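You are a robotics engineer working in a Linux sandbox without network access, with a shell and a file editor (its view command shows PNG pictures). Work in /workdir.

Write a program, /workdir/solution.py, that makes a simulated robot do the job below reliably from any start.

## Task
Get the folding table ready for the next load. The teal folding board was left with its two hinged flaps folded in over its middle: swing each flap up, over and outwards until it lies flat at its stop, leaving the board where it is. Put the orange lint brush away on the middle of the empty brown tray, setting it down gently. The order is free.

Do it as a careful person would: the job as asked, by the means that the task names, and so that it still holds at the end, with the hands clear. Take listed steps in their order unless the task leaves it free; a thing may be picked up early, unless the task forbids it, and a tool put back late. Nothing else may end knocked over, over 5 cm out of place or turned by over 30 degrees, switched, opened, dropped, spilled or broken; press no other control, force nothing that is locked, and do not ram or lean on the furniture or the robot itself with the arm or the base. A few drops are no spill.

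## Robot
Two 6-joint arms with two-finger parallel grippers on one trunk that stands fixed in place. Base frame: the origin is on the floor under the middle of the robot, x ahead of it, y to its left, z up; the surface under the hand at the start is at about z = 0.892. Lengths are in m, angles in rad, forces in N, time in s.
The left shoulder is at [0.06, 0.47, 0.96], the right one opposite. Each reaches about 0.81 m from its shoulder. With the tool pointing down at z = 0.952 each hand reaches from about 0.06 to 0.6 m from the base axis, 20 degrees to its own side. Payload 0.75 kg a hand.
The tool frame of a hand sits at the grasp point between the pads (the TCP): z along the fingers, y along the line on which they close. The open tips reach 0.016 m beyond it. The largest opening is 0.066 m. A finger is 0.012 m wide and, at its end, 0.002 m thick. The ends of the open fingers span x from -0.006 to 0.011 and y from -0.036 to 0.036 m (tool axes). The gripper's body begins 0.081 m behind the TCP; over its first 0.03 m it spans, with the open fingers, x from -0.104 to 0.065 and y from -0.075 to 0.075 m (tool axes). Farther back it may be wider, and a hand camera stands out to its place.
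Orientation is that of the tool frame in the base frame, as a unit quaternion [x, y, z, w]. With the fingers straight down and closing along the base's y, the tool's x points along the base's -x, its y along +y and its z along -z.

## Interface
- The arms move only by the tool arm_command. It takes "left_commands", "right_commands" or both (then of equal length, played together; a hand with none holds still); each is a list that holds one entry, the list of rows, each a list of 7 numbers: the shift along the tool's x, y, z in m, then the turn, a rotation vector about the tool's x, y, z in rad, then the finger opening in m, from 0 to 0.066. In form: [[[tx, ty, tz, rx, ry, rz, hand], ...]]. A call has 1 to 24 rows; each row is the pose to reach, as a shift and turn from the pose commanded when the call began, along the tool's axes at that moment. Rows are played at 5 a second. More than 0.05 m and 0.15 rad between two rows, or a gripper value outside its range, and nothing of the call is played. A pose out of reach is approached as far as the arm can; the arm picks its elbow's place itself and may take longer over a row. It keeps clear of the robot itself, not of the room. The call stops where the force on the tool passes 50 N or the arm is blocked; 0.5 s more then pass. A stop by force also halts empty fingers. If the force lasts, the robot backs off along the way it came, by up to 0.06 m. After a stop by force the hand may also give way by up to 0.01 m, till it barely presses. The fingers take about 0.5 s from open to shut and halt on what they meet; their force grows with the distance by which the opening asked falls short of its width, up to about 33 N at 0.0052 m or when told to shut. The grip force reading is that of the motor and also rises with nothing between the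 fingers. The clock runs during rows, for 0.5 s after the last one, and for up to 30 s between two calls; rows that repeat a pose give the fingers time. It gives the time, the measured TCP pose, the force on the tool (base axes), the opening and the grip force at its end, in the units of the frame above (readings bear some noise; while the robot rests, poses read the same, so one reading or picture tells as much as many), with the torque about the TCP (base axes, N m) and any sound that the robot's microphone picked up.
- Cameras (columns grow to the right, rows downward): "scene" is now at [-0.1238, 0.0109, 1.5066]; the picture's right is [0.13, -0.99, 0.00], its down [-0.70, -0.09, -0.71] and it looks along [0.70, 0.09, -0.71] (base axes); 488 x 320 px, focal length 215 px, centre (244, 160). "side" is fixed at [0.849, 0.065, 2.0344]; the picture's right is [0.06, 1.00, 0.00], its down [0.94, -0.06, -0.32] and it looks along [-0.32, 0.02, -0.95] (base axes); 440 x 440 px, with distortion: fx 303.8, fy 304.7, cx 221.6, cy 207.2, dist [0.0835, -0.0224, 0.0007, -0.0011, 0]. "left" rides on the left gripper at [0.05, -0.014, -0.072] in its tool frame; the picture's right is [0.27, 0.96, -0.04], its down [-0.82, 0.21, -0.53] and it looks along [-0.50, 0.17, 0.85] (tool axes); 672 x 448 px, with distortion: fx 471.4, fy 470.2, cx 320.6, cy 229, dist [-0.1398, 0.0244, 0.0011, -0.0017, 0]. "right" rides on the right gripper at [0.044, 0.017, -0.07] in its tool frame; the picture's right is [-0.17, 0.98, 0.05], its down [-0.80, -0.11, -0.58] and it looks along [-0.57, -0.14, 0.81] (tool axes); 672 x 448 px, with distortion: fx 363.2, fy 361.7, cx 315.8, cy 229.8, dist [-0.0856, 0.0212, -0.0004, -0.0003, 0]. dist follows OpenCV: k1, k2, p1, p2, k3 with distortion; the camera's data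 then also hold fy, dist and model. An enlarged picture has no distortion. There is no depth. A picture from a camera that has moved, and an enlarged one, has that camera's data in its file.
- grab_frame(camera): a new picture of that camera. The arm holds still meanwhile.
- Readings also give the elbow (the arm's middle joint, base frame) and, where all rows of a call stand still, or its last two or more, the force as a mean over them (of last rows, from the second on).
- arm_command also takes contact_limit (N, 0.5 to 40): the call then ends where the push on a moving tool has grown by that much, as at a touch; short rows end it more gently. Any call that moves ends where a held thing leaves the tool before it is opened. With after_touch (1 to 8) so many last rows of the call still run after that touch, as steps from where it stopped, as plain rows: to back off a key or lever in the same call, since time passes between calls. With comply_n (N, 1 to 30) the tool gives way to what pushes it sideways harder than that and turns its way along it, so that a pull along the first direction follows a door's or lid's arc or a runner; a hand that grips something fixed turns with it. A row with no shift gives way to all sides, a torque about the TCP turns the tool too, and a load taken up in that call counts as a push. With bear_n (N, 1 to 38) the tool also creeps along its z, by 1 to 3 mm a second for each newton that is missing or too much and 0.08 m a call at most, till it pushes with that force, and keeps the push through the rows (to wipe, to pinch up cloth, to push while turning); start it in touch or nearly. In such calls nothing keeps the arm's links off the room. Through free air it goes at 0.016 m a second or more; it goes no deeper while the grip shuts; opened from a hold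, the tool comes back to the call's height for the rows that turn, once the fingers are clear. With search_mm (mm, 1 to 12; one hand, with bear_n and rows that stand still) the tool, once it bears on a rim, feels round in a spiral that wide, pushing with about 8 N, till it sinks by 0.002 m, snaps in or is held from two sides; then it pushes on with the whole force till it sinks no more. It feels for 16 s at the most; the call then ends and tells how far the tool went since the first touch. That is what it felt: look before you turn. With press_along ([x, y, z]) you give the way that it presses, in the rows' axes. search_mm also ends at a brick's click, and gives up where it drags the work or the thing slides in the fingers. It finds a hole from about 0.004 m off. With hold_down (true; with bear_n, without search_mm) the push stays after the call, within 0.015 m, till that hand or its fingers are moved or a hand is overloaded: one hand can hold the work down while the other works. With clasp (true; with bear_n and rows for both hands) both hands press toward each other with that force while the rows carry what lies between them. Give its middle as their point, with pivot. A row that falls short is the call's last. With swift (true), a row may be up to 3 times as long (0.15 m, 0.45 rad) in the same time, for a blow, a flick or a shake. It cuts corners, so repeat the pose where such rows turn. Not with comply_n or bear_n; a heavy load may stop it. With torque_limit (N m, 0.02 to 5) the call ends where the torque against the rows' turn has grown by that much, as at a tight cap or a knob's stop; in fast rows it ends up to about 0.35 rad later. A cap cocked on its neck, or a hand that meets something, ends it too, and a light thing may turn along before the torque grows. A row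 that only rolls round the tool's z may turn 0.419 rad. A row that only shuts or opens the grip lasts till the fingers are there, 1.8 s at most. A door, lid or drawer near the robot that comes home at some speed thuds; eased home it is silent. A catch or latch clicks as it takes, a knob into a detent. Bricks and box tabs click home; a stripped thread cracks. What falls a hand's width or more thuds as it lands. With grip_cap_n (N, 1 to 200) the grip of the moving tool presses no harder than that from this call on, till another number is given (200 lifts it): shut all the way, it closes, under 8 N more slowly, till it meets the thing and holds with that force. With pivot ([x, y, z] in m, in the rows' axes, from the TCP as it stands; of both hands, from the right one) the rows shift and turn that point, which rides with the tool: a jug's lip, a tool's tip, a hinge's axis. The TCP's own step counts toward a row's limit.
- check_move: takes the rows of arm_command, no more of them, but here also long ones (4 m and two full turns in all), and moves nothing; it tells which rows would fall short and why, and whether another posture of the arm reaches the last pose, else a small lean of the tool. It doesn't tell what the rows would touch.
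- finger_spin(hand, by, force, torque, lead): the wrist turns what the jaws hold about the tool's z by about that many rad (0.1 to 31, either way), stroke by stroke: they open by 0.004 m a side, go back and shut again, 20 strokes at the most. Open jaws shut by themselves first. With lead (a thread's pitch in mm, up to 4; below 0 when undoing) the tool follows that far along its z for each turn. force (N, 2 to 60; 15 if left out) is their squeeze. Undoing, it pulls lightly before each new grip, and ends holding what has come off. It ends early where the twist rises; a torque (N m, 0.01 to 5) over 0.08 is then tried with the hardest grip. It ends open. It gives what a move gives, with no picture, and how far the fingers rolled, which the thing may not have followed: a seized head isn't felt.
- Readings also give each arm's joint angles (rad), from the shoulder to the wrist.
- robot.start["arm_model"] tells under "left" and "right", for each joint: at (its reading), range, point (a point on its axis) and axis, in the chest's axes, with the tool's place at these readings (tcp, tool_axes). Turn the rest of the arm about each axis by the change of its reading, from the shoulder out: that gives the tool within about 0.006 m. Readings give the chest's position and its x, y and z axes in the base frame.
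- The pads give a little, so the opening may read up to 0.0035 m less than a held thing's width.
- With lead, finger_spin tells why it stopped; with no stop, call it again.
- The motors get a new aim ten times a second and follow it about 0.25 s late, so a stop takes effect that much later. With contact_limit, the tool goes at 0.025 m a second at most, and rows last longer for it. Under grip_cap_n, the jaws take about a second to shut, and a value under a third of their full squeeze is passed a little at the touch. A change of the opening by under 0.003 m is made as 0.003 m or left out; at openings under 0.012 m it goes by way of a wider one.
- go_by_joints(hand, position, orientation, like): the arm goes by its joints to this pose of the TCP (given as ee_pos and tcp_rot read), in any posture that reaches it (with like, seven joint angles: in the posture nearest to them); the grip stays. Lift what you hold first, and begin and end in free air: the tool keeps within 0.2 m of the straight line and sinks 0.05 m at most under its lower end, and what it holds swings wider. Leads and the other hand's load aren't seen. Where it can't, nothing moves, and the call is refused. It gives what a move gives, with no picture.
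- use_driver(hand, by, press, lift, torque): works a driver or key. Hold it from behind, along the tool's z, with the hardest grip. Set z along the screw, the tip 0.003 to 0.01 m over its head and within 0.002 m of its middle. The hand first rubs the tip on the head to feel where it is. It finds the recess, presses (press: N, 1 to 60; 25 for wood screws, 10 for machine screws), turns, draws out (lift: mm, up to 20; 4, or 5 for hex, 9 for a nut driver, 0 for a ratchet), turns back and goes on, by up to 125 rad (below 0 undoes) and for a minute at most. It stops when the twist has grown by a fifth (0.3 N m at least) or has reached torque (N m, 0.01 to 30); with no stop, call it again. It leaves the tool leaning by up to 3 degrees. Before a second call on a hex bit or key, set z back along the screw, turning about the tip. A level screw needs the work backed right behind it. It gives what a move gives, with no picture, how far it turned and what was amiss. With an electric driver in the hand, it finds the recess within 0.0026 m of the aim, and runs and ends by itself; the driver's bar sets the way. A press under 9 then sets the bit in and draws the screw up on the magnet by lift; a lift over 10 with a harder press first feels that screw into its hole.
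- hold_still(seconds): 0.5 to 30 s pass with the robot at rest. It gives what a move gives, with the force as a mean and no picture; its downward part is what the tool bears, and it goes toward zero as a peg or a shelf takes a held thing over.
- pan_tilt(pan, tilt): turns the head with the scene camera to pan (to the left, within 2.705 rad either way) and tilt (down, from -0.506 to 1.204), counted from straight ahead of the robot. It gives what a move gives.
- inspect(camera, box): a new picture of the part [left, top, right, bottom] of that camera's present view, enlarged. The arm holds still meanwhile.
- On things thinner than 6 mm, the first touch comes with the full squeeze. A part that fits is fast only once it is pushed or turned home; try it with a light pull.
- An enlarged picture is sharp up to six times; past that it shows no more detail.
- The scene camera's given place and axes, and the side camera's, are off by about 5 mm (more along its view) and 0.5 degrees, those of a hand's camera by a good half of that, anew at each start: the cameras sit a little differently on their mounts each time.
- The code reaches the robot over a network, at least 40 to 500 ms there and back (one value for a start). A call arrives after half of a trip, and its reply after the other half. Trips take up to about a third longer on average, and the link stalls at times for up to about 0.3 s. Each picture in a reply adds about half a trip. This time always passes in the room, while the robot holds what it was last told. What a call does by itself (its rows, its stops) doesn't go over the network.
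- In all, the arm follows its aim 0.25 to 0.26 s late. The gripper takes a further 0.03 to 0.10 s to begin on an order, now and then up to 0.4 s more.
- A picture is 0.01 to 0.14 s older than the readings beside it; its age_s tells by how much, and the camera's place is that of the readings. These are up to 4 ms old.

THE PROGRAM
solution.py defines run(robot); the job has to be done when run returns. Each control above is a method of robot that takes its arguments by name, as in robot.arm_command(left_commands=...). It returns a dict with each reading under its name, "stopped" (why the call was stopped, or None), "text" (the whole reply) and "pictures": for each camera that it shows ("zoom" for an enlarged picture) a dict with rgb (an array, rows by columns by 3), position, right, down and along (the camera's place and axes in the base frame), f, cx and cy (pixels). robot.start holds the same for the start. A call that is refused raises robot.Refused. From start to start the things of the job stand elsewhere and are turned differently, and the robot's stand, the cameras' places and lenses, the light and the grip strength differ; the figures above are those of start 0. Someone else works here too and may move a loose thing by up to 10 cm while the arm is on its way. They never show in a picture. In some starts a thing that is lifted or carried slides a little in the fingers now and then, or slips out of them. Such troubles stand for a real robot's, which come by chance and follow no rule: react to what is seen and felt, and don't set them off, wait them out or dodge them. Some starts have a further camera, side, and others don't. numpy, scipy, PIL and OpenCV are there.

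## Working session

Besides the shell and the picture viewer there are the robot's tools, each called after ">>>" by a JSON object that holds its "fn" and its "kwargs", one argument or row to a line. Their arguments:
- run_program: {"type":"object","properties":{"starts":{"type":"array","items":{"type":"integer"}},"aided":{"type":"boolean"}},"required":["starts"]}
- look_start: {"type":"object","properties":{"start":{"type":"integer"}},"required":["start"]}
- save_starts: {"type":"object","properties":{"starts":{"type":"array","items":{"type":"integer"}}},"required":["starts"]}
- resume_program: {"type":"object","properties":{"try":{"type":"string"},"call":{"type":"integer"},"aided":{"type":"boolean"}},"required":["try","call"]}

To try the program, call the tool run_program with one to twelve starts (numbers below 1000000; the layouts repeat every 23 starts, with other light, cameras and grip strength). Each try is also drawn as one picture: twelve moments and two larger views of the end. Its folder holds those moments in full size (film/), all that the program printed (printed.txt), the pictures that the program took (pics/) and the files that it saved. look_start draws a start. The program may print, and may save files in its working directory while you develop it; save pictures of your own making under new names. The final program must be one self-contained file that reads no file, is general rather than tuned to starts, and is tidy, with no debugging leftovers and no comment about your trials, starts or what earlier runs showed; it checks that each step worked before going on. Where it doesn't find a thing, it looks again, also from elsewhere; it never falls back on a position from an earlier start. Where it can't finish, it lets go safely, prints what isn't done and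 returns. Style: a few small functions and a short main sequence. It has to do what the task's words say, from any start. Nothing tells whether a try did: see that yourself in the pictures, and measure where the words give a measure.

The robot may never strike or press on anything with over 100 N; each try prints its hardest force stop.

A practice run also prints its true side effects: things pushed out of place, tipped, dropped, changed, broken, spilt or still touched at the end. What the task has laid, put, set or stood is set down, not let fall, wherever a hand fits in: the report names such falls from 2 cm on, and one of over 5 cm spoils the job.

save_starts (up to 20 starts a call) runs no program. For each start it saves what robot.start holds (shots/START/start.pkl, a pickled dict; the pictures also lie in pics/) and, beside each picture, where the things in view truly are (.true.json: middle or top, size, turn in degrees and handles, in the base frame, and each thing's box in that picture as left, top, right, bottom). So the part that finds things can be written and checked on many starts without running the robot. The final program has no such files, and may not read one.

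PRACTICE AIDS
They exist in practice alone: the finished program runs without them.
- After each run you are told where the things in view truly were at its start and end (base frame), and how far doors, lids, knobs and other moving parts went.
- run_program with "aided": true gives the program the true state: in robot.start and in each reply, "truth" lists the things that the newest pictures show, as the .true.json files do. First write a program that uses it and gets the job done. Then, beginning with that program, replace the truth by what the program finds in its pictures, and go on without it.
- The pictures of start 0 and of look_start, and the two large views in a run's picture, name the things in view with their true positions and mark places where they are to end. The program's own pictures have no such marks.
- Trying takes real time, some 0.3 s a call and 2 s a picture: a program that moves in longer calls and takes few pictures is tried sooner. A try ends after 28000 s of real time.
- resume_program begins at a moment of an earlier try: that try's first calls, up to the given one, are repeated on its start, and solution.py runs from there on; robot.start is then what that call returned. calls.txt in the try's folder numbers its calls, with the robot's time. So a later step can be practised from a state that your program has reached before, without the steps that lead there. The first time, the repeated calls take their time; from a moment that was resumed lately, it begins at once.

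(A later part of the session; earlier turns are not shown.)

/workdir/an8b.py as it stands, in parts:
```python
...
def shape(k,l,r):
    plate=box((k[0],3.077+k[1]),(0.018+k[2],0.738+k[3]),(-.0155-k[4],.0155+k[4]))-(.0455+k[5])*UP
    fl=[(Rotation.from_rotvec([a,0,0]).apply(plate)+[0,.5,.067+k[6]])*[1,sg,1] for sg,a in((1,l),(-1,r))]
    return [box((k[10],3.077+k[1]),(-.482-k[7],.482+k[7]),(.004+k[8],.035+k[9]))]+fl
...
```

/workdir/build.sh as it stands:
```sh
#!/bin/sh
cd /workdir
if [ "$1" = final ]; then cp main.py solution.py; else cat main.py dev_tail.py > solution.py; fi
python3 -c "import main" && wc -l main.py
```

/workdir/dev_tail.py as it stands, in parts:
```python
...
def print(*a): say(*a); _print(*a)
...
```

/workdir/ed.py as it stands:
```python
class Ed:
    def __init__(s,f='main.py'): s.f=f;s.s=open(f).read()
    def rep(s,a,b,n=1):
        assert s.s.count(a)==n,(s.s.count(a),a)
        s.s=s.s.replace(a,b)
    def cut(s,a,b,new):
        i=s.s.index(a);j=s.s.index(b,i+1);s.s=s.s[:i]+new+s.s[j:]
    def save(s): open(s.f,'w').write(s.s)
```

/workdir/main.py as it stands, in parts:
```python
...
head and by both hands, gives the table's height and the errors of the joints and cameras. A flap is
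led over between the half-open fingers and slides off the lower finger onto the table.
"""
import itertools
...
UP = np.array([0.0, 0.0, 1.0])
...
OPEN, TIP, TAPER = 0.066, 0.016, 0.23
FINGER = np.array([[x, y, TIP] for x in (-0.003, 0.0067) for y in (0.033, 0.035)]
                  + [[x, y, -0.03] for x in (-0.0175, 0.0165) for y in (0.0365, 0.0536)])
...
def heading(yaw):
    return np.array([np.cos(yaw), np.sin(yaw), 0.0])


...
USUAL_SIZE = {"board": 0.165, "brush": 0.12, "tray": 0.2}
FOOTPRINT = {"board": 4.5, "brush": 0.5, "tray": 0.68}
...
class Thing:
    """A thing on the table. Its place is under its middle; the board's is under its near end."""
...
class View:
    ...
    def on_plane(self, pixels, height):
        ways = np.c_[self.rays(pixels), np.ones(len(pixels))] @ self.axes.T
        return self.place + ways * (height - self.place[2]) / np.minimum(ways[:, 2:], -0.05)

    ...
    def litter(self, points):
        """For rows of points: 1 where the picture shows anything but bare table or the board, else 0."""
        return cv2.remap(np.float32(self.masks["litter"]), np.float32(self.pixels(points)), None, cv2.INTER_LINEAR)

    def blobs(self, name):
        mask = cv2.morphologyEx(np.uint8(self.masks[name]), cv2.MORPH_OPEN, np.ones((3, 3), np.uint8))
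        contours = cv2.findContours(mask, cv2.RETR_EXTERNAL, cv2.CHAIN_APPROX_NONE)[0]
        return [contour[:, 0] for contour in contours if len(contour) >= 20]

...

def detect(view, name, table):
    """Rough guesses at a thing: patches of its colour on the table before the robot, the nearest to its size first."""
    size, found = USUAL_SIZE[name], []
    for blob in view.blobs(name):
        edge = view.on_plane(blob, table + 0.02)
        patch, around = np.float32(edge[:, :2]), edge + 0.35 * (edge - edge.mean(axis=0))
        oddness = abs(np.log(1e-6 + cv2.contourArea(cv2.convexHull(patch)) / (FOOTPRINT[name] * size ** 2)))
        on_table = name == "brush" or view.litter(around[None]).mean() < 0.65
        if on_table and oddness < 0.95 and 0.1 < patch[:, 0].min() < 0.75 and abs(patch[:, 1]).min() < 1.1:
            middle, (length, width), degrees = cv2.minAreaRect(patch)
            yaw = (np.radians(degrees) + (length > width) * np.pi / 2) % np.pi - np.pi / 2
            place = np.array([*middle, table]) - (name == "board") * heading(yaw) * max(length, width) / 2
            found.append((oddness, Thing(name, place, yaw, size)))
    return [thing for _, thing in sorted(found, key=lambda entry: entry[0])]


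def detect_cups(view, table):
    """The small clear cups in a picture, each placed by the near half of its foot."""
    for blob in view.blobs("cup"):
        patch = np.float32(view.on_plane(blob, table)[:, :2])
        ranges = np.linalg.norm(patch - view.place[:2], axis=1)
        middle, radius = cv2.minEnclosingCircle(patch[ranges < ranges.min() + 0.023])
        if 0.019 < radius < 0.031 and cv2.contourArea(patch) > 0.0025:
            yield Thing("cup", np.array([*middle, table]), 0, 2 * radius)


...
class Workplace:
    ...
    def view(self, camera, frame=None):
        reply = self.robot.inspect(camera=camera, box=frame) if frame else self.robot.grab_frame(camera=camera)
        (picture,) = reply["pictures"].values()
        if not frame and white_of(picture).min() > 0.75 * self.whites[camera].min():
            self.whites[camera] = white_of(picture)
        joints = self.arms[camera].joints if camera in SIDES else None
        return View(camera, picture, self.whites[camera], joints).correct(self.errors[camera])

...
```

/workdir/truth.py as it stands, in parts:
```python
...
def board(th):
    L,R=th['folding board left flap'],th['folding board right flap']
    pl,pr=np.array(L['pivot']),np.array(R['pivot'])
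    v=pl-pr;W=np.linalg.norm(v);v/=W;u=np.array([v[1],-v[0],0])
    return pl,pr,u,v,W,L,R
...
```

```bash
cd /workdir && sed -n 290,555p main.py
```

```text
def outline_near(view, thing, slack):
    """The outline of the larger patches of the thing's colour that lie mostly within the slack (m) around it."""
    slack *= view.focal / np.linalg.norm(thing.place - view.place)
    blobs = [blob for blob in view.blobs(thing.name) if np.median(view.misses(thing.parts(), view.rays(blob))) < slack]
    return view.outline(thing.name, [blob for blob in blobs if len(blob) > 0.25 * max(map(len, blobs))])


def match(view, guess, slack):
    """The thing near the guess that explains its outline in the picture best."""
    rays, spread = outline_near(view, guess, slack), [0.05, 0.05, 0, 0.3, 0.01]
    if guess.name == "board":
        guesses = [guess] + [replace(guess, left=left, right=right) for left, right in grid(*[(0, BALANCED, 2.6)] * 2)]
        spread += [0.1, 0.1, 0]
    else:
        guesses = [replace(guess, place=guess.placed(shift)) for shift in grid((0, -0.3, 0.3), [0], [0])]
        spread += [0, 0, 0.03]
    fits = [(*fit(lambda by: view.misses(start.changed(by).parts(), rays), spread), start) for start in guesses]
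    change, _, share, start = min(fits, key=lambda entry: entry[1] + 60 * np.linalg.norm(entry[0][:2]))
    thing = start.changed(change)
    if share < 0.6 or not 0.78 < thing.size / USUAL_SIZE[thing.name] < 1.25:
        raise Failed(f"nothing in view has the shape of the {guess.name}")
    return thing


def camera_slip(views):
    """How far a hand's camera sits off its given place, judged by the open fingers in its pictures."""
    outlines = []
    for view in views:
        (place,), turns = tool_poses(view.camera, view.joints)
        fingers = [place + turns[0].apply(FINGER * [1, sign, 1]) for sign in (1, -1)]
        rays = view.outline("robot", view.blobs("robot"), most=4000)
        near_tips = cdist(rays, view.rays(view.pixels(np.array(fingers)[:, 0]))).min(axis=1) < 0.3
        outlines.append((view, turns[0], fingers, rays[near_tips & (abs(view.misses(fingers, rays)) < 50)]))
    return fit(lambda slip: np.hstack([view.misses(fingers - turn.apply(slip), rays)
                                       for view, turn, fingers, rays in outlines]), [0.003] * 3)[0]


# ---------------------------------------------------------------- planning

def tightness(margin, ample):
    """A cost that is 0 for an ample margin, 1 for none, and prohibitive beyond."""
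    return np.maximum(1 - margin / ample, 0) ** 2 + IMPOSSIBLE * (margin < 0)


def strain(side, places, turns):
    joints = postures(side, places, turns)
    return tightness(np.minimum(joints - JOINT_LOW, JOINT_HIGH - joints), 0.3).sum(axis=1)


def carried(points, places, turns):
    """Where points of the tool lie at each of the poses."""
    return np.atleast_2d(places)[:, None] + points @ turns.as_matrix().transpose(0, 2, 1)


def finger_points(openings):
    closed_by = np.reshape(np.maximum(OPEN - openings, 0), (-1, 1, 1)) * [0, 0.5, 0]
    finger = np.vstack([FINGER[:4] + share * (FINGER[4:] - FINGER[:4]) for share in np.linspace(0, 1.5, 11)]) - closed_by
    return np.concatenate([finger, finger * [1, -1, 1]], axis=1)


def clearance(points, parts):
    """For rows of points: how far the nearest one stays outside the convex parts."""
    faces = [np.unique(ConvexHull(part).equations.round(5), axis=0) for part in parts]
    return np.min([(points @ face[:, :3].T + face[:, 3]).max(axis=-1).min(axis=-1) for face in faces], axis=0)


def intrusion(thing, board):
    """How far a thing stands out over the place that the open board takes up."""
    half = 0.5 + FLAP_WIDTH
    return -clearance(np.vstack(thing.parts()), [board.placed(grid((0, BOARD_LENGTH), (-half, half), (-1, 1)))])


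def surroundings(board):
    """The room on either side of the open board, in which tall things may stand."""
    return [board.placed(grid((0.45, 4), (1.25 * sign, 3 * sign), (0, 0.6))) for sign in (1, -1)]


def crowding(places, turns, board, others):
    """How near the gripper's body comes to the board, to other parts and to what lies on the table."""
    body = carried(BODY, places, turns)
    above_table = body[..., 2].min(axis=1) - board.place[2] - 0.02
    return 2 * tightness(np.minimum(clearance(body, board.parts() + others) - 0.005, above_table), 0.02)


def plan_view(side, board, swivel):
    """A pose from which the hand's camera sees the board's near end past the fingers, swivelled about it."""
    target = board.place + 0.02 * UP
    toward = target - shoulder(side)
    yaw, dip, height = grid(np.linspace(-1.4, 1.4, 29), np.linspace(0.3, 1.3, 11), np.linspace(0.17, 0.32, 6)).T
    turns = Rotation.from_euler("ZYZ", np.c_[yaw, np.pi / 2 + dip, yaw / 2 + swivel])
    sight = turns.apply([-0.15, 0, 1])
    distance = height / -sight[:, 2]
    places, wanted = target - distance[:, None] * sight, 0.7 * np.arctan2(toward[1], toward[0]) + swivel
    costs = strain(side, places, turns) + 4 * abs(distance) + 3 * (dip - 1) ** 2 + 3 * (yaw - wanted) ** 2
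    if costs.min() >= IMPOSSIBLE:
        raise Failed(f"the {side} hand gets no view of the board")
    return places[costs.argmin()], turns[costs.argmin()]


def grasp_cost(side, place, turns, board):
    fingers = carried(finger_points(OPEN), place, turns)
    return (np.max([strain(side, place + way, turns) for way in (0, -turns.apply(HOVER * UP), LIFT * UP)], axis=0)
            + crowding(place, turns, board, surroundings(board))
            + tightness(clearance(fingers, board.parts()) + 0.002, 0.015))


def plan_drop(side, holds, brush, goal, board):
    """For each way to hold the brush: the least cost of setting it down along the goal, and its yaw then."""
    askew = np.tile(np.linspace(-1, 1, 7), 2)
    yaws = goal.yaw + np.repeat([0, np.pi], 7) + askew * (0.45 if goal.name == "tray" else 1.3)
    place = goal.place + GRIP_HEIGHT * brush.size * UP
    costs = [grasp_cost(side, place, Rotation.from_euler("Z", yaw) * holds, board) + 0.5 * off ** 2
             for yaw, off in zip(yaws, askew)]
    return np.min(costs, axis=0), yaws[np.argmin(costs, axis=0)]


def plan_grasp(brush, goal, board):
    """The cost of taking the brush to the goal, the arm for it, and its tool's orientation relative to the brush."""
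    end, cant, lean = grid((0, np.pi), np.linspace(-0.24, 0.24, 7), np.linspace(-0.9, 0.9, 19)).T
    holds, plans = Rotation.from_euler("ZXY", np.c_[end, cant, np.pi + lean]), []
    for side in SIDES:
        costs = (grasp_cost(side, brush.placed(GRIP_HEIGHT * UP), Rotation.from_euler("Z", brush.yaw) * holds, board)
                 + plan_drop(side, holds, brush, goal, board)[0] + 1.5 * lean ** 2 + 40 * cant ** 2)
        plans.append((costs.min(), side, holds[costs.argmin()]))
    return min(plans)


def fork_poses(board, flap, angle, play, tip, aims, flip):
    """For fingers along each of the aims, with a flap between them: poses, openings and shifts that draw them off."""
    along, outward = heading(board.yaw), SIDES[flap] * heading(board.yaw + np.pi / 2)
    radial, normal = outward * np.cos(angle) + UP * np.sin(angle), UP * np.cos(angle) - outward * np.sin(angle)
    corner = board.place + board.size * (outward / 2 + HINGE_HEIGHT * UP + FLAP_WIDTH * radial - FLAP_OFFSET * normal)
    edges, below = np.array([along, -radial]), normal if normal[2] < 0 else -normal
    sine = (aims @ below)[:, None]
    cosine = np.sqrt(1 + 1e-9 - sine ** 2)
    inward, closing = (aims - sine * below) / cosine, (below - sine * aims) / cosine
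    askew = np.arccos(np.clip(inward @ edges.T, 0.05, 1))
    overlap = (tip / np.cos(askew) + 0.008 * np.tan(askew)).min(axis=1, keepdims=True)
    room, slant = play + PLATE * board.size, overlap * sine / cosine
    openings = (room + abs(slant)) / cosine
    places = corner + tip @ edges + below * (room / 2 + np.maximum(slant, 0)) - closing * openings / 2 - TIP * aims
    closing *= flip * normal @ below
    turns = Rotation.from_matrix(np.dstack([np.cross(closing, aims), closing, aims]))
    lowest = carried(finger_points(openings), places, turns)[..., 2].min(axis=1)
    places[:, 2] += np.maximum(board.place[2] - lowest, 0)
    return places, turns, openings[:, 0], -inward * (overlap + 0.01)


def plan_swing(work, side, flap, stations, flip):
    """The least cost of leading a flap through stations (angle, play, tip), and the fingers' aim at each."""
    board = work.known["board"]
    others = surroundings(board) + work.obstacles()
    aims = Rotation.from_euler("ZY", grid(np.linspace(-1.5, 1.5, 31), np.linspace(0.1, 1.2, 12))).apply([1, 0, 0])
    fixed = [part for part, name in zip(board.parts(), ("middle", *SIDES)) if name != flap]
    totals, before, links = np.zeros(len(aims)), None, []
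    for index, (angle, play, tip) in enumerate(stations):
        places, turns, openings, away = fork_poses(board, flap, angle, play, tip, aims, flip)
        joints = postures(side, places, turns)
        if index:
            steps = totals[:, None] + 2 * cdist(before, joints, "sqeuclidean")
            totals, links = steps.min(axis=0), [steps.argmin(axis=0)] + links
        totals += tightness(OPEN - openings, 0.04) + 60 * (openings - play) * (angle > BALANCED + 0.25)
        for at in [places] if 0 < index < len(stations) - 1 else [places, places + away]:
            fingers = carried(finger_points(openings), at, turns)
            in_litter = work.overview.litter(fingers) * (fingers[..., 2] < board.place[2] + 0.025)
            totals += (strain(side, at, turns) + crowding(at, turns, replace(board, **{flap: angle}), others)
                       + 4 * tightness(clearance(fingers, fixed + others) - 0.003, 0.01) + 7 * in_litter.mean(axis=1))
        if totals.min() >= IMPOSSIBLE:
            return IMPOSSIBLE, None
        before = joints
    chosen = list(itertools.accumulate(links, lambda later, link: link[later], initial=totals.argmin()))
    return totals.min(), aims[chosen[::-1]]


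def bearing_tip(angle, landing):
    """The tip slips outward as the flap rises and backward as it sinks, so that it never shoves the board."""
    if angle > np.pi / 2:
        return UPRIGHT + np.clip((angle - BALANCED) / 0.7, 0, 1) * (LIFTING - UPRIGHT)
    return landing + 0.014 * np.sin(angle) * (landing == landing.min())


def choose_swing(work, flap):
    """The arm and the path that lay a flap flat or, where that is too far for one arm, stand it upright."""
    board, plans = work.known["board"], []
    start = getattr(board, flap)
    strokes = [(0, tip) for tip in LANDINGS] + [(BALANCED - 0.06, UPRIGHT)] * int(start > BALANCED + 0.25)
    for (end, landing), side, flip in itertools.product(strokes, SIDES, (1, -1)):
        angles = np.linspace(start, end, int((start - end) / 0.18) + 2)
        stations = [(angle, PLAY, bearing_tip(angle, landing)) for angle in angles]
        stations.insert(0, (start, WIDE_PLAY, GOING_ON if start > np.pi / 2 else landing))
        cost, aims = plan_swing(work, side, flap, stations, flip)
        plans.append((cost + 8 * (end > 0) + 20 * np.linalg.norm(landing - UPRIGHT), side, stations, aims, flip))
    cost, side, stations, aims, flip = min(plans, key=lambda plan: plan[0])
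    if cost >= IMPOSSIBLE:
        raise Failed(f"no hand gets at the {flap} flap")
    places, turns, openings, aways = zip(*[fork_poses(board, flap, *station, aim[None], flip)
                                           for station, aim in zip(stations, aims)])
    return work.arms[side], np.vstack(places), Rotation.concatenate(turns), np.hstack(openings), np.vstack(aways)


def plan_nudge(work, cup, farthest):
    """The arm, the path and the orientation with which the side of the shut fingers slides a cup off a flap's place."""
    board = work.known["board"]
    sign = np.sign((cup.place - board.place) @ heading(board.yaw + np.pi / 2))
    askew, dip, height, lead = grid(np.linspace(-0.8, 0.8, 33), np.linspace(0.35, 0.85, 26), (0.03, 0.038, 0.046),
                                    np.linspace(-0.008, 0.012, 11)).T
    turns = Rotation.from_euler("ZY", np.c_[board.yaw + askew, np.pi / 2 + dip]) * Rotation.from_euler("Z", sign * np.pi / 2)
    outward = np.cos(askew - sign * TAPER)
    length = np.minimum((intrusion(cup, board) - OVERHANG + 0.003) / outward, farthest)
    touch = cup.place + height[:, None] * UP - turns.apply([0.6 * cup.size + 0.01, 0, TIP] + np.outer(lead, [TAPER, 0, -1]))
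    path = np.array([touch - turns.apply([0.015, 0, 0]), touch + length[:, None] * turns.apply([1, 0, 0])])
    costs = (sum(crowding(at, turns, board, work.obstacles()) for at in path) + 100 * (length + height - 6 * lead)
             + 4 * tightness(GRAZE - intrusion(cup, board) + length * outward, 0.014))
    costs = np.array([costs + sum(strain(side, at, turns) for at in path) for side in SIDES])
    side, best = np.unravel_index(costs.argmin(), costs.shape)
    if costs.min() >= IMPOSSIBLE or farthest < 0.003:
        raise Failed("the cup cannot be slid farther aside")
    return list(work.arms.values())[side], path[:, best], turns[best]


def bare_spot(work):
    """The emptiest place on the table that both arms reach."""
    spots = grid(np.linspace(0.34, 0.44, 6), np.linspace(-0.04, 0.04, 5), [work.table])
    around = grid(*[np.linspace(-0.065, 0.065, 9)] * 2, [0])
    stretch = cdist(spots, [shoulder(side) for side in SIDES]).max(axis=1)
    return Thing("spot", spots[np.argmin(work.overview.litter(spots[:, None] + around).mean(axis=1) + stretch)], 0, 0)


# ---------------------------------------------------------------- the robot

class Arm:
    """One arm, moved to real poses in spite of its joints' offsets and lag."""

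    def __init__(self, robot, side):
        self.robot, self.side, self.offsets = robot, side, np.zeros(6)
        self.read(robot.start)
        self.command, self.ways, self.resting = np.r_[self.joints, OPEN], np.zeros(6), False

    def read(self, reply):
        mirror = -SIDES[self.side]
        self.joints = np.delete(reply[f"{self.side}_joint angles"], 2) * [mirror, 1, 1, mirror, 1, mirror]
        self.width = reply[f"{self.side}_gripper_width"]

    def pose(self):
        places, turns = tool_poses(self.side, self.joints + self.offsets)
        return places[0], turns[0]

    def postures(self, places, turns):
        return np.clip(postures(self.side, places, turns), JOINT_LOW - 0.03, JOINT_HIGH + 0.02) - self.offsets

    def lag(self, joints):
        """How far each joint stays behind its command, by weight and friction, after turning the way it last did."""
        places, turns = tool_poses(self.side, joints)
        lever = np.linalg.norm((places - turns.apply(HAND / 2 * UP) - shoulder(self.side))[0, :2])
        weight = np.array([0, 0.003 - 0.053 * lever, -0.006, 0, -0.002, 0])
        friction = np.array([0.003, 0.004 + 0.028 * lever, 0.0075, 0.0035, 0.004, 0.004])
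        return weight + friction * self.ways

    def play(self, commands):
        """Plays rows of joint angles and an opening."""
        self.resting = False
        for rows in np.array_split(commands, (len(commands) + 23) // 24):
            places, turns = tool_poses(self.side, np.vstack([self.command, rows]))
            back = turns[0].inv()
            moves = np.c_[back.apply(places[1:] - places[0]), (back * turns[1:]).as_rotvec(), rows[:, 6].clip(0, OPEN)]
```

View /workdir/v/p.png

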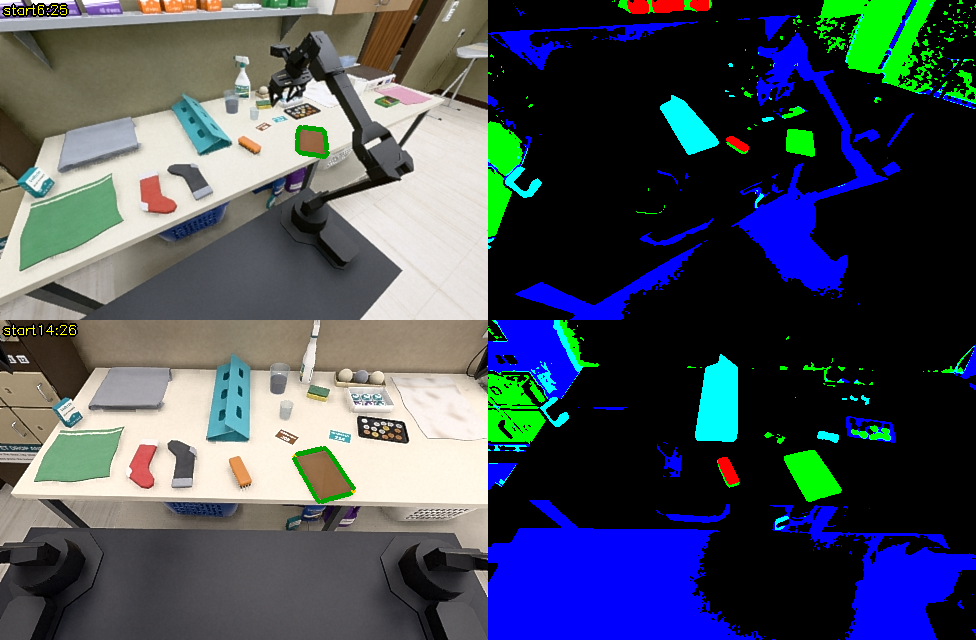

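```bash
cd /workdir && cat t_det.py && python3 - <<'E'
from ed import Ed
e=Ed()
e.rep('''        """For rows of points: 1 where the picture shows anything but bare table or the board, else 0."""
        return cv2.remap(np.float32(self.masks["litter"]), np.float32(self.pixels(points)), None, cv2.INTER_LINEAR)
''','''        """For rows of points: 0 where the picture shows bare table or the board, else 1."""
        pixels = np.float32(self.pixels(points))
        return cv2.remap(np.float32(self.masks["litter"]), pixels, None, cv2.INTER_LINEAR, borderValue=1)
''')
e.save()
E
python3 t_det.py 009 010 013 015 017 018 2>&1 | tail -50
```

```text
import glob,sys,numpy as np,cv2,multiprocessing as mp,rv,truth,vis
from main import *
def one(d):
    V,M,T=rv.views(d[5:]);out=[]
    for n,v in V.items():
        if v.camera!='scene' or v.zoom or n not in M: continue
        t=M[n][-1][1];name=t.name;table=t.place[2];size=USUAL_SIZE[name]
        for blob in v.blobs(name):
            edge=v.on_plane(blob,table+.02);patch=np.float32(edge[:,:2]);odd=abs(np.log(1e-6+cv2.contourArea(cv2.convexHull(patch))/(FOOTPRINT[name]*size**2)))
            if odd<.95 and .1<patch[:,0].min()<.75 and abs(patch[:,1]).min()<1.1:
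                c=T[n][{'tray':'amenity tray','brush':'lint brush','board':'folding board left flap'}[name]]['centre']
                out.append((name,np.linalg.norm(patch.mean(0)-c[:2])<(.25 if name=='board' else .08),v.litter((edge+.35*(edge-edge.mean(0)))[None]).mean(),d[5:],n,patch.mean(0).round(2)))
    return out
if __name__=='__main__':
    with mp.Pool(2) as P: R=sum(P.map(one,sorted(sum([glob.glob('runs/%s*'%a) for a in sys.argv[1:]],[]))),[])
    for k in('board','tray','brush'):
        for ok in(True,False):
            A=sorted([r for r in R if r[:2]==(k,ok)],key=lambda r:r[2])
            if A: print(k,ok,len(A),np.percentile([r[2] for r in A],[0,10,50,90,100]).round(2),[r[2:] for r in(A[-2:] if ok else A[:3])])
board True 229 [0.2  0.25 0.3  0.44 0.59] [(np.float32(0.5808397), '017_start15', 82, array([0.79, 0.1 ], dtype=float32)), (np.float32(0.5905662), '018_start15', 82, array([0.79, 0.1 ], dtype=float32))]
tray True 128 [0.   0.   0.22 0.42 0.57] [(np.float32(0.5644333), '015_start14', 44, array([ 0.39, -0.27], dtype=float32)), (np.float32(0.5673054), '018_start15', 44, array([ 0.34, -0.3 ], dtype=float32))]
tray False 74 [0.57 0.6  0.72 0.96 1.  ] [(np.float32(0.56802994), '013_start17', 79, array([0.72, 0.79], dtype=float32)), (np.float32(0.5718538), '010_start17', 26, array([0.74, 0.78], dtype=float32)), (np.float32(0.58054876), '015_start17', 79, array([0.72, 0.79], dtype=float32))]
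brush True 103 [0.   0.04 0.42 1.   1.  ] [(np.float32(1.0), '018_start11', 56, array([ 0.46, -0.23], dtype=float32)), (np.float32(1.0), '018_start11', 114, array([ 0.46, -0.23], dtype=float32))]
```

```bash
cd /workdir && sed -e 's/d\[5:\],n,patch.mean(0).round(2)))/d[5:],n,patch.mean(0).round(2).tolist(),int(blob.min()<1 or (blob>=np.array(v.image.shape[1::-1])-1).any()),round(odd,2)))/' t_det.py > t_det3.py && cat >> t_det3.py <<'E'
    for k in('board','tray','brush'):
        for ok in(True,False):
            A=[r for r in R if r[:2]==(k,ok)]
            if A: print(k,ok,len(A),'border',sum(r[6] for r in A),'odd',np.percentile([r[7] for r in A],[0,10,50,90,100]).round(2))
    for r in R:
        if not r[1] and not r[6]: print(r)
    print(np.array([r[5] for r in R if r[:2]==('tray',True)]).min(0),np.array([r[5] for r in R if r[:2]==('tray',True)]).max(0))
E
python3 t_det3.py 009 010 013 015 017 018 2>&1 | tail -n +5 | cut -c1-200 | tail -30
```

```text
board True 229 border 0 odd [0.02 0.08 0.3  0.47 0.7 ]
tray True 128 border 0 odd [0.01 0.06 0.13 0.29 0.51]
tray False 74 border 52 odd [0.03 0.16 0.74 0.88 0.91]
brush True 103 border 0 odd [0.   0.06 0.32 0.47 0.59]
('tray', np.False_, np.float32(0.70480686), '009_start6', 25, [0.5799999833106995, -0.9700000286102295], 0, np.float64(0.87))
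('tray', np.False_, np.float32(0.7553134), '010_start12', 26, [0.7799999713897705, 1.059999942779541], 0, np.float64(0.25))
('tray', np.False_, np.float32(0.6732178), '013_start3', 26, [0.5400000214576721, -1.0700000524520874], 0, np.float64(0.84))
('tray', np.False_, np.float32(0.6732178), '013_start3', 35, [0.5400000214576721, -1.0700000524520874], 0, np.float64(0.84))
('tray', np.False_, np.float32(0.6727003), '013_start3', 61, [0.5400000214576721, -1.0700000524520874], 0, np.float64(0.84))
('tray', np.False_, np.float32(0.66484916), '013_start3', 104, [0.5400000214576721, -1.0700000524520874], 0, np.float64(0.84))
('tray', np.False_, np.float32(0.70155555), '013_start6', 25, [0.5899999737739563, -0.9700000286102295], 0, np.float64(0.79))
('tray', np.False_, np.float32(0.73810685), '013_start6', 52, [0.5899999737739563, -0.9700000286102295], 0, np.float64(0.8))
('tray', np.False_, np.float32(0.70155555), '013_start6', 96, [0.5899999737739563, -0.9700000286102295], 0, np.float64(0.79))
('tray', np.False_, np.float32(1.0), '015_start14', 44, [0.7799999713897705, 0.9399999976158142], 0, np.float64(0.87))
('tray', np.False_, np.float32(0.6732178), '015_start3', 26, [0.5400000214576721, -1.0700000524520874], 0, np.float64(0.84))
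('tray', np.False_, np.float32(0.6557075), '015_start3', 52, [0.5400000214576721, -1.0700000524520874], 0, np.float64(0.83))
('tray', np.False_, np.float32(0.6648878), '015_start3', 96, [0.5400000214576721, -1.0800000429153442], 0, np.float64(0.84))
('tray', np.False_, np.float32(0.8768889), '017_start2', 26, [0.8600000143051147, 1.0099999904632568], 0, np.float64(0.12))
('tray', np.False_, np.float32(0.86788505), '017_start2', 45, [0.8600000143051147, 1.0099999904632568], 0, np.float64(0.06))
('tray', np.False_, np.float32(0.8897298), '017_start2', 53, [0.8500000238418579, 1.0], 0, np.float64(0.17))
('tray', np.False_, np.float32(0.85997176), '017_start2', 98, [0.8500000238418579, 1.0], 0, np.float64(0.13))
('tray', np.False_, np.float32(0.8802675), '018_start2', 26, [0.8500000238418579, 1.0099999904632568], 0, np.float64(0.25))
('tray', np.False_, np.float32(0.84976286), '018_start2', 36, [0.8500000238418579, 1.0099999904632568], 0, np.float64(0.16))
('tray', np.False_, np.float32(0.91785383), '018_start2', 54, [0.8600000143051147, 1.0], 0, np.float64(0.12))
('tray', np.False_, np.float32(0.8838911), '018_start2', 63, [0.8500000238418579, 1.0], 0, np.float64(0.14))
('tray', np.False_, np.float32(0.88040966), '018_start2', 122, [0.8600000143051147, 1.0099999904632568], 0, np.float64(0.03))
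[ 0.31999999 -0.76999998] [0.50999999 0.07      ]
```

```bash
cd /workdir && python3 - <<'E'
from ed import Ed
e=Ed()
e.cut('def detect(view','def detect_cups','''def detect(view, name, table):
    """Rough guesses at a thing: whole patches of its colour and size with table around them, the likeliest first."""
    size, found = USUAL_SIZE[name], []
    for blob in view.blobs(name):
        edge = view.on_plane(blob, table + 0.02)
        patch, around = np.float32(edge[:, :2]), edge + 0.35 * (edge - edge.mean(axis=0))
        oddness = abs(np.log(1e-6 + cv2.contourArea(cv2.convexHull(patch)) / (FOOTPRINT[name] * size ** 2)))
        littered = (name != "brush") * view.litter(around[None]).mean()
        whole = np.all((0 < blob) & (blob + 1 < view.image.shape[1::-1]))
        at_hand = 0.1 < patch[:, 0].min() < 0.75 and abs(patch[:, 1]).min() < 1.1
        if whole and at_hand and oddness < 0.95 and littered < 0.75:
            middle, (length, width), degrees = cv2.minAreaRect(patch)
            yaw = (np.radians(degrees) + (length > width) * np.pi / 2) % np.pi - np.pi / 2
            place = np.array([*middle, table]) - (name == "board") * heading(yaw) * max(length, width) / 2
            found.append((oddness + littered, Thing(name, place, yaw, size)))
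    return [thing for _, thing in sorted(found, key=lambda entry: entry[0])]


''')
e.rep('''    finger = np.vstack([FINGER[:4] + share * (FINGER[4:] - FINGER[:4]) for share in np.linspace(0, 1.5, 11)]) - closed_by
''','''    finger = np.vstack(np.linspace(FINGER[:4], 1.5 * FINGER[4:] - 0.5 * FINGER[:4], 11)) - closed_by
''')
e.rep('''    turns = Rotation.from_euler("ZY", np.c_[board.yaw + askew, np.pi / 2 + dip]) * Rotation.from_euler("Z", sign * np.pi / 2)
''','''    turns = Rotation.from_euler("ZYZ", np.c_[board.yaw + askew, np.pi / 2 + dip, np.full_like(dip, sign * np.pi / 2)])
''')
e.rep('''    touch = cup.place + height[:, None] * UP - turns.apply([0.6 * cup.size + 0.01, 0, TIP] + np.outer(lead, [TAPER, 0, -1]))
''','''    beside_fingers = [0.6 * cup.size + 0.01, 0, TIP] + np.outer(lead, [TAPER, 0, -1])
    touch = cup.place + height[:, None] * UP - turns.apply(beside_fingers)
''')
e.rep('''led over between the half-open fingers and slides off the lower finger onto the table.
''','''led over between the half-open fingers and slides off the lower finger onto the table. A cup that
stands where a flap has to lie is first slid aside by the little that it takes.
''')
e.save()
E
./build.sh; awk 'length>120{print FILENAME": "FNR": "length}' main.py; python3 t_det2.py 009 010 013 015 017 018
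```

```text
871 main.py
009_start6:25 [ 0.35 -0.78] size 0.22 n95 share 1.00 | [ 0.61 -0.98] size 0.19 n47 share 0.40
013_start3:26 [ 0.41 -0.77] size 0.20 n111 share 0.98 | [ 0.58 -1.1 ] size 0.20 n46 share 0.83
013_start6:25 [ 0.36 -0.79] size 0.22 n96 share 1.00 | [ 0.62 -0.99] size 0.19 n51 share 0.39
015_start3:26 [ 0.41 -0.77] size 0.20 n111 share 0.98 | [ 0.58 -1.1 ] size 0.20 n46 share 0.83
```

>>> {"fn": "run_program", "kwargs": {
  "starts": [27,28,29,35,41,42,23,33],
  "aided": true
}}

```text
start 27: the program ran to its end; ended at 238 s after 114 calls; force stops 0; side effects: none; picture: runs/019_start27/film.png
truly, at the start (base frame, m): folding board right flap middle [0.792, -0.038, 0.867], turned to 140.8 degrees (shut 0.0, open 160.0); folding board left flap middle [0.798, 0.024, 0.851], turned to 160.0 degrees (shut 0.0, open 160.0); lint brush middle [0.5, -0.053, 0.831], turned -88.0 degrees; amenity tray middle [0.366, -0.297, 0.82], turned 42.0 degrees; sock pair middle [0.452, 0.186, 0.821]; sock pair middle [0.47, 0.322, 0.821]; room key card middle [0.594, -0.206, 0.813], turned -80.0 degrees; room key card middle [0.616, -0.361, 0.813], turned -67.0 degrees
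truly, at the end (base frame, m): folding board right flap middle [0.785, -0.14, 0.816], turned to -0.0 degrees (shut 0.0, open 160.0); folding board left flap middle [0.814, 0.136, 0.816], turned to -0.0 degrees (shut 0.0, open 160.0); lint brush middle [0.372, -0.3, 0.834], turned -138.0 degrees; amenity tray middle [0.366, -0.297, 0.82], turned 42.0 degrees
truly, parts that move: folding board right flap turns from 0 (shut) to 160 (open) degrees: 140.8 at the start, -0 to 140.8 on the way, -0 at the end; folding board left flap turns from 0 (shut) to 160 (open) degrees: 160 at the start, -0 to 160 on the way, -0 at the end
   [106] t=229.5 arm_command ['heard: thud']

start 28: the program ran to its end; ended at 204 s after 98 calls; force stops 0; side effects: none; picture: runs/019_start28/film.png
truly, at the start (base frame, m): folding board right flap middle [0.846, 0.353, 0.971], turned to 140.8 degrees (shut 0.0, open 160.0); folding board left flap middle [0.838, 0.426, 0.952], turned to 160.0 degrees (shut 0.0, open 160.0); lint brush middle [0.345, 0.308, 0.928], turned 165.0 degrees; amenity tray middle [0.518, 0.067, 0.916], turned -71.0 degrees; sock pair middle [0.414, 0.523, 0.918]; sock pair middle [0.401, 0.679, 0.918]
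truly, at the end (base frame, m): folding board right flap middle [0.862, 0.233, 0.912], turned to -0.0 degrees (shut 0.0, open 160.0); folding board left flap middle [0.825, 0.557, 0.912], turned to -0.0 degrees (shut 0.0, open 160.0); lint brush middle [0.508, 0.075, 0.932], turned 122.0 degrees; amenity tray middle [0.506, 0.076, 0.916], turned -66.0 degrees; sock pair middle [0.395, 0.516, 0.918]; sock pair middle [0.399, 0.681, 0.918]
truly, parts that move: folding board right flap turns from 0 (shut) to 160 (open) degrees: 140.8 at the start, -0 to 140.8 on the way, -0 at the end; folding board left flap turns from 0 (shut) to 160 (open) degrees: 160 at the start, -0 to 160 on the way, -0 at the end
   [72] t=140.0 arm_command ['heard: thud']

start 29: the program ran to its end; ended at 191 s after 99 calls; force stops 0; side effects: none; picture: runs/019_start29/film.png
truly, at the start (base frame, m): folding board right flap middle [0.835, -0.374, 0.97], turned to 140.8 degrees (shut 0.0, open 160.0); folding board left flap middle [0.838, -0.303, 0.952], turned to 160.0 degrees (shut 0.0, open 160.0); lint brush middle [0.49, -0.473, 0.928], turned -168.0 degrees; amenity tray middle [0.355, -0.79, 0.916], turned 134.0 degrees; sock pair middle [0.437, -0.143, 0.918]; face cloth middle [0.501, 0.279, 0.911], its own corners [[0.658, 0.145, 0.911], [0.638, 0.42, 0.911], [0.358, 0.405, 0.913], [0.378, 0.13, 0.911]], 100% lying open
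truly, at the end (base frame, m): folding board right flap middle [0.831, -0.486, 0.912], turned to -0.0 degrees (shut 0.0, open 160.0); folding board left flap middle [0.85, -0.17, 0.912], turned to -0.0 degrees (shut 0.0, open 160.0); lint brush middle [0.355, -0.794, 0.933], turned 134.0 degrees; amenity tray middle [0.356, -0.79, 0.916], turned 134.0 degrees; face cloth middle [0.501, 0.279, 0.911], its own corners [[0.658, 0.145, 0.911], [0.638, 0.42, 0.911], [0.358, 0.405, 0.913], [0.378, 0.13, 0.911]], 100% lying open
truly, parts that move: folding board right flap turns from 0 (shut) to 160 (open) degrees: 140.8 at the start, -0 to 140.8 on the way, -0 at the end; folding board left flap turns from 0 (shut) to 160 (open) degrees: 160 at the start, -0 to 160 on the way, -0 at the end
   [91] t=183.6 arm_command ['heard: thud']

start 35: the program ran to its end; ended at 239 s after 112 calls; force stops 0; side effects: none; picture: runs/019_start35/film.png
truly, at the start (base frame, m): folding board right flap middle [0.765, 0.163, 0.871], turned to 140.8 degrees (shut 0.0, open 160.0); folding board left flap middle [0.76, 0.222, 0.856], turned to 160.0 degrees (shut 0.0, open 160.0); lint brush middle [0.408, 0.037, 0.837], turned -159.0 degrees; amenity tray middle [0.369, -0.138, 0.827], turned -80.0 degrees; sock pair middle [0.385, 0.323, 0.829]; sock pair middle [0.378, 0.463, 0.829]; room key card middle [0.553, -0.253, 0.821], turned -20.0 degrees; room key card middle [0.615, -0.123, 0.821], turned -57.0 degrees
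truly, at the end (base frame, m): folding board right flap middle [0.777, 0.069, 0.824], turned to -0.0 degrees (shut 0.0, open 160.0); folding board left flap middle [0.755, 0.33, 0.824], turned to -0.0 degrees (shut 0.0, open 160.0); lint brush middle [0.366, -0.139, 0.84], turned 100.0 degrees; amenity tray middle [0.359, -0.139, 0.827], turned -80.0 degrees; sock pair middle [0.378, 0.463, 0.829]; sock pair middle [0.38, 0.323, 0.829]
truly, parts that move: folding board right flap turns from 0 (shut) to 160 (open) degrees: 140.8 at the start, -0 to 140.8 on the way, -0 at the end; folding board left flap turns from 0 (shut) to 160 (open) degrees: 160 at the start, -0 to 160 on the way, -0 at the end; spray bottle trigger turns from 0 (shut) to 20 (open) degrees: -0 at the start, -0 to -0 on the way, -0 at the end
   [86] t=175.0 arm_command ['heard: thud']

start 41: the program ran to its end; ended at 238 s after 113 calls; force stops 0; side effects: none; picture: runs/019_start41/film.png
truly, at the start (base frame, m): folding board right flap middle [0.81, 0.075, 0.858], turned to 140.8 degrees (shut 0.0, open 160.0); folding board left flap middle [0.814, 0.139, 0.841], turned to 160.0 degrees (shut 0.0, open 160.0); lint brush middle [0.508, -0.003, 0.82], turned 177.0 degrees; amenity tray middle [0.368, -0.271, 0.809], turned 68.0 degrees; room key card middle [0.542, -0.144, 0.803], turned -164.0 degrees; sock pair middle [0.463, 0.284, 0.811]; dosing cup middle [0.672, -0.095, 0.833], turned 56.0 degrees; room key card middle [0.651, -0.3, 0.803], turned -115.0 degrees
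truly, at the end (base frame, m): folding board right flap middle [0.807, -0.029, 0.806], turned to -0.0 degrees (shut 0.0, open 160.0); folding board left flap middle [0.824, 0.256, 0.806], turned to -0.0 degrees (shut 0.0, open 160.0); lint brush middle [0.368, -0.274, 0.824], turned -113.0 degrees; amenity tray middle [0.37, -0.269, 0.809], turned 68.0 degrees
truly, parts that move: folding board right flap turns from 0 (shut) to 160 (open) degrees: 140.8 at the start, -0 to 140.8 on the way, -0 at the end; folding board left flap turns from 0 (shut) to 160 (open) degrees: 160 at the start, -0 to 160 on the way, -0 at the end; spray bottle trigger turns from 0 (shut) to 20 (open) degrees: -0 at the start, -0 to -0 on the way, -0 at the end
   [87] t=175.3 arm_command ['heard: thud']

start 42: the program ran to its end; ended at 284 s after 138 calls; force stops 0; side effects: none; picture: runs/019_start42/film.png
truly, at the start (base frame, m): folding board right flap middle [0.837, 0.045, 0.881], turned to 140.8 degrees (shut 0.0, open 160.0); folding board left flap middle [0.844, 0.106, 0.866], turned to 160.0 degrees (shut 0.0, open 160.0); lint brush middle [0.471, 0.151, 0.846], turned 157.0 degrees; amenity tray middle [0.389, -0.246, 0.835], turned -151.0 degrees; sock pair middle [0.489, 0.274, 0.837]; sock pair middle [0.507, 0.414, 0.837]; room key card middle [0.618, -0.212, 0.829], turned -111.0 degrees
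truly, at the end (base frame, m): folding board right flap middle [0.836, -0.056, 0.832], turned to -0.0 degrees (shut 0.0, open 160.0); folding board left flap middle [0.862, 0.212, 0.832], turned to -0.0 degrees (shut 0.0, open 160.0); lint brush middle [0.39, -0.244, 0.85], turned -151.0 degrees; amenity tray middle [0.391, -0.244, 0.835], turned -151.0 degrees
truly, parts that move: folding board right flap turns from 0 (shut) to 160 (open) degrees: 140.8 at the start, -0 to 140.8 on the way, -0 at the end; folding board left flap turns from 0 (shut) to 160 (open) degrees: 160 at the start, -0 to 160 on the way, -0 at the end
   [112] t=222.8 arm_command ['heard: thud']

start 23: the program ran to its end; ended at 224 s after 113 calls; force stops 0; side effects: none; picture: runs/019_start23/film.png
truly, at the start (base frame, m): folding board right flap middle [0.839, 0.339, 0.948], turned to 140.8 degrees (shut 0.0, open 160.0); folding board left flap middle [0.837, 0.404, 0.931], turned to 160.0 degrees (shut 0.0, open 160.0); lint brush middle [0.512, 0.216, 0.911], turned -95.0 degrees; amenity tray middle [0.409, -0.02, 0.899], turned 145.0 degrees; sock pair middle [0.435, 0.536, 0.901]; sock pair middle [0.436, 0.688, 0.901]; laundry token middle [0.64, -0.359, 0.897], turned 103.0 degrees
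truly, at the end (base frame, m): folding board right flap middle [0.844, 0.229, 0.895], turned to -0.0 degrees (shut 0.0, open 160.0); folding board left flap middle [0.831, 0.52, 0.895], turned to -0.0 degrees (shut 0.0, open 160.0); lint brush middle [0.407, -0.019, 0.916], turned -35.0 degrees; amenity tray middle [0.409, -0.02, 0.899], turned 145.0 degrees; sock pair middle [0.419, 0.534, 0.901]; sock pair middle [0.436, 0.688, 0.901]
truly, parts that move: folding board right flap turns from 0 (shut) to 160 (open) degrees: 140.8 at the start, -0 to 140.8 on the way, -0 at the end; folding board left flap turns from 0 (shut) to 160 (open) degrees: 160 at the start, -0 to 160 on the way, -0 at the end
   [87] t=166.2 arm_command ['heard: thud']

start 33: the program ran to its end; ended at 284 s after 130 calls; force stops 0; side effects: none; picture: runs/019_start33/film.png
truly, at the start (base frame, m): folding board right flap middle [0.822, 0.11, 0.865], turned to 140.8 degrees (shut 0.0, open 160.0); folding board left flap middle [0.822, 0.175, 0.848], turned to 160.0 degrees (shut 0.0, open 160.0); lint brush middle [0.423, 0.088, 0.826], turned 39.0 degrees; amenity tray middle [0.466, -0.192, 0.815], turned 10.0 degrees; sock pair middle [0.457, 0.3, 0.817]; sock pair middle [0.46, 0.439, 0.817]; room key card middle [0.644, -0.167, 0.809], turned -100.0 degrees; room key card middle [0.65, -0.267, 0.809], turned -107.0 degrees; dosing cup middle [0.729, -0.051, 0.842], turned 145.0 degrees
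truly, at the end (base frame, m): folding board right flap middle [0.829, 0.002, 0.812], turned to -0.0 degrees (shut 0.0, open 160.0); folding board left flap middle [0.826, 0.292, 0.812], turned to -0.0 degrees (shut 0.0, open 160.0); lint brush middle [0.467, -0.192, 0.83], turned 10.0 degrees; amenity tray middle [0.468, -0.19, 0.815], turned 10.0 degrees; sock pair middle [0.447, 0.444, 0.817]
truly, parts that move: folding board right flap turns from 0 (shut) to 160 (open) degrees: 140.8 at the start, -0 to 140.8 on the way, -0 at the end; folding board left flap turns from 0 (shut) to 160 (open) degrees: 160 at the start, -0 to 160 on the way, -0 at the end
Trouble: the cup cannot be slid farther aside.
Trouble: the cup cannot be slid farther aside.
   [122] t=275.4 arm_command ['heard: thud']
```

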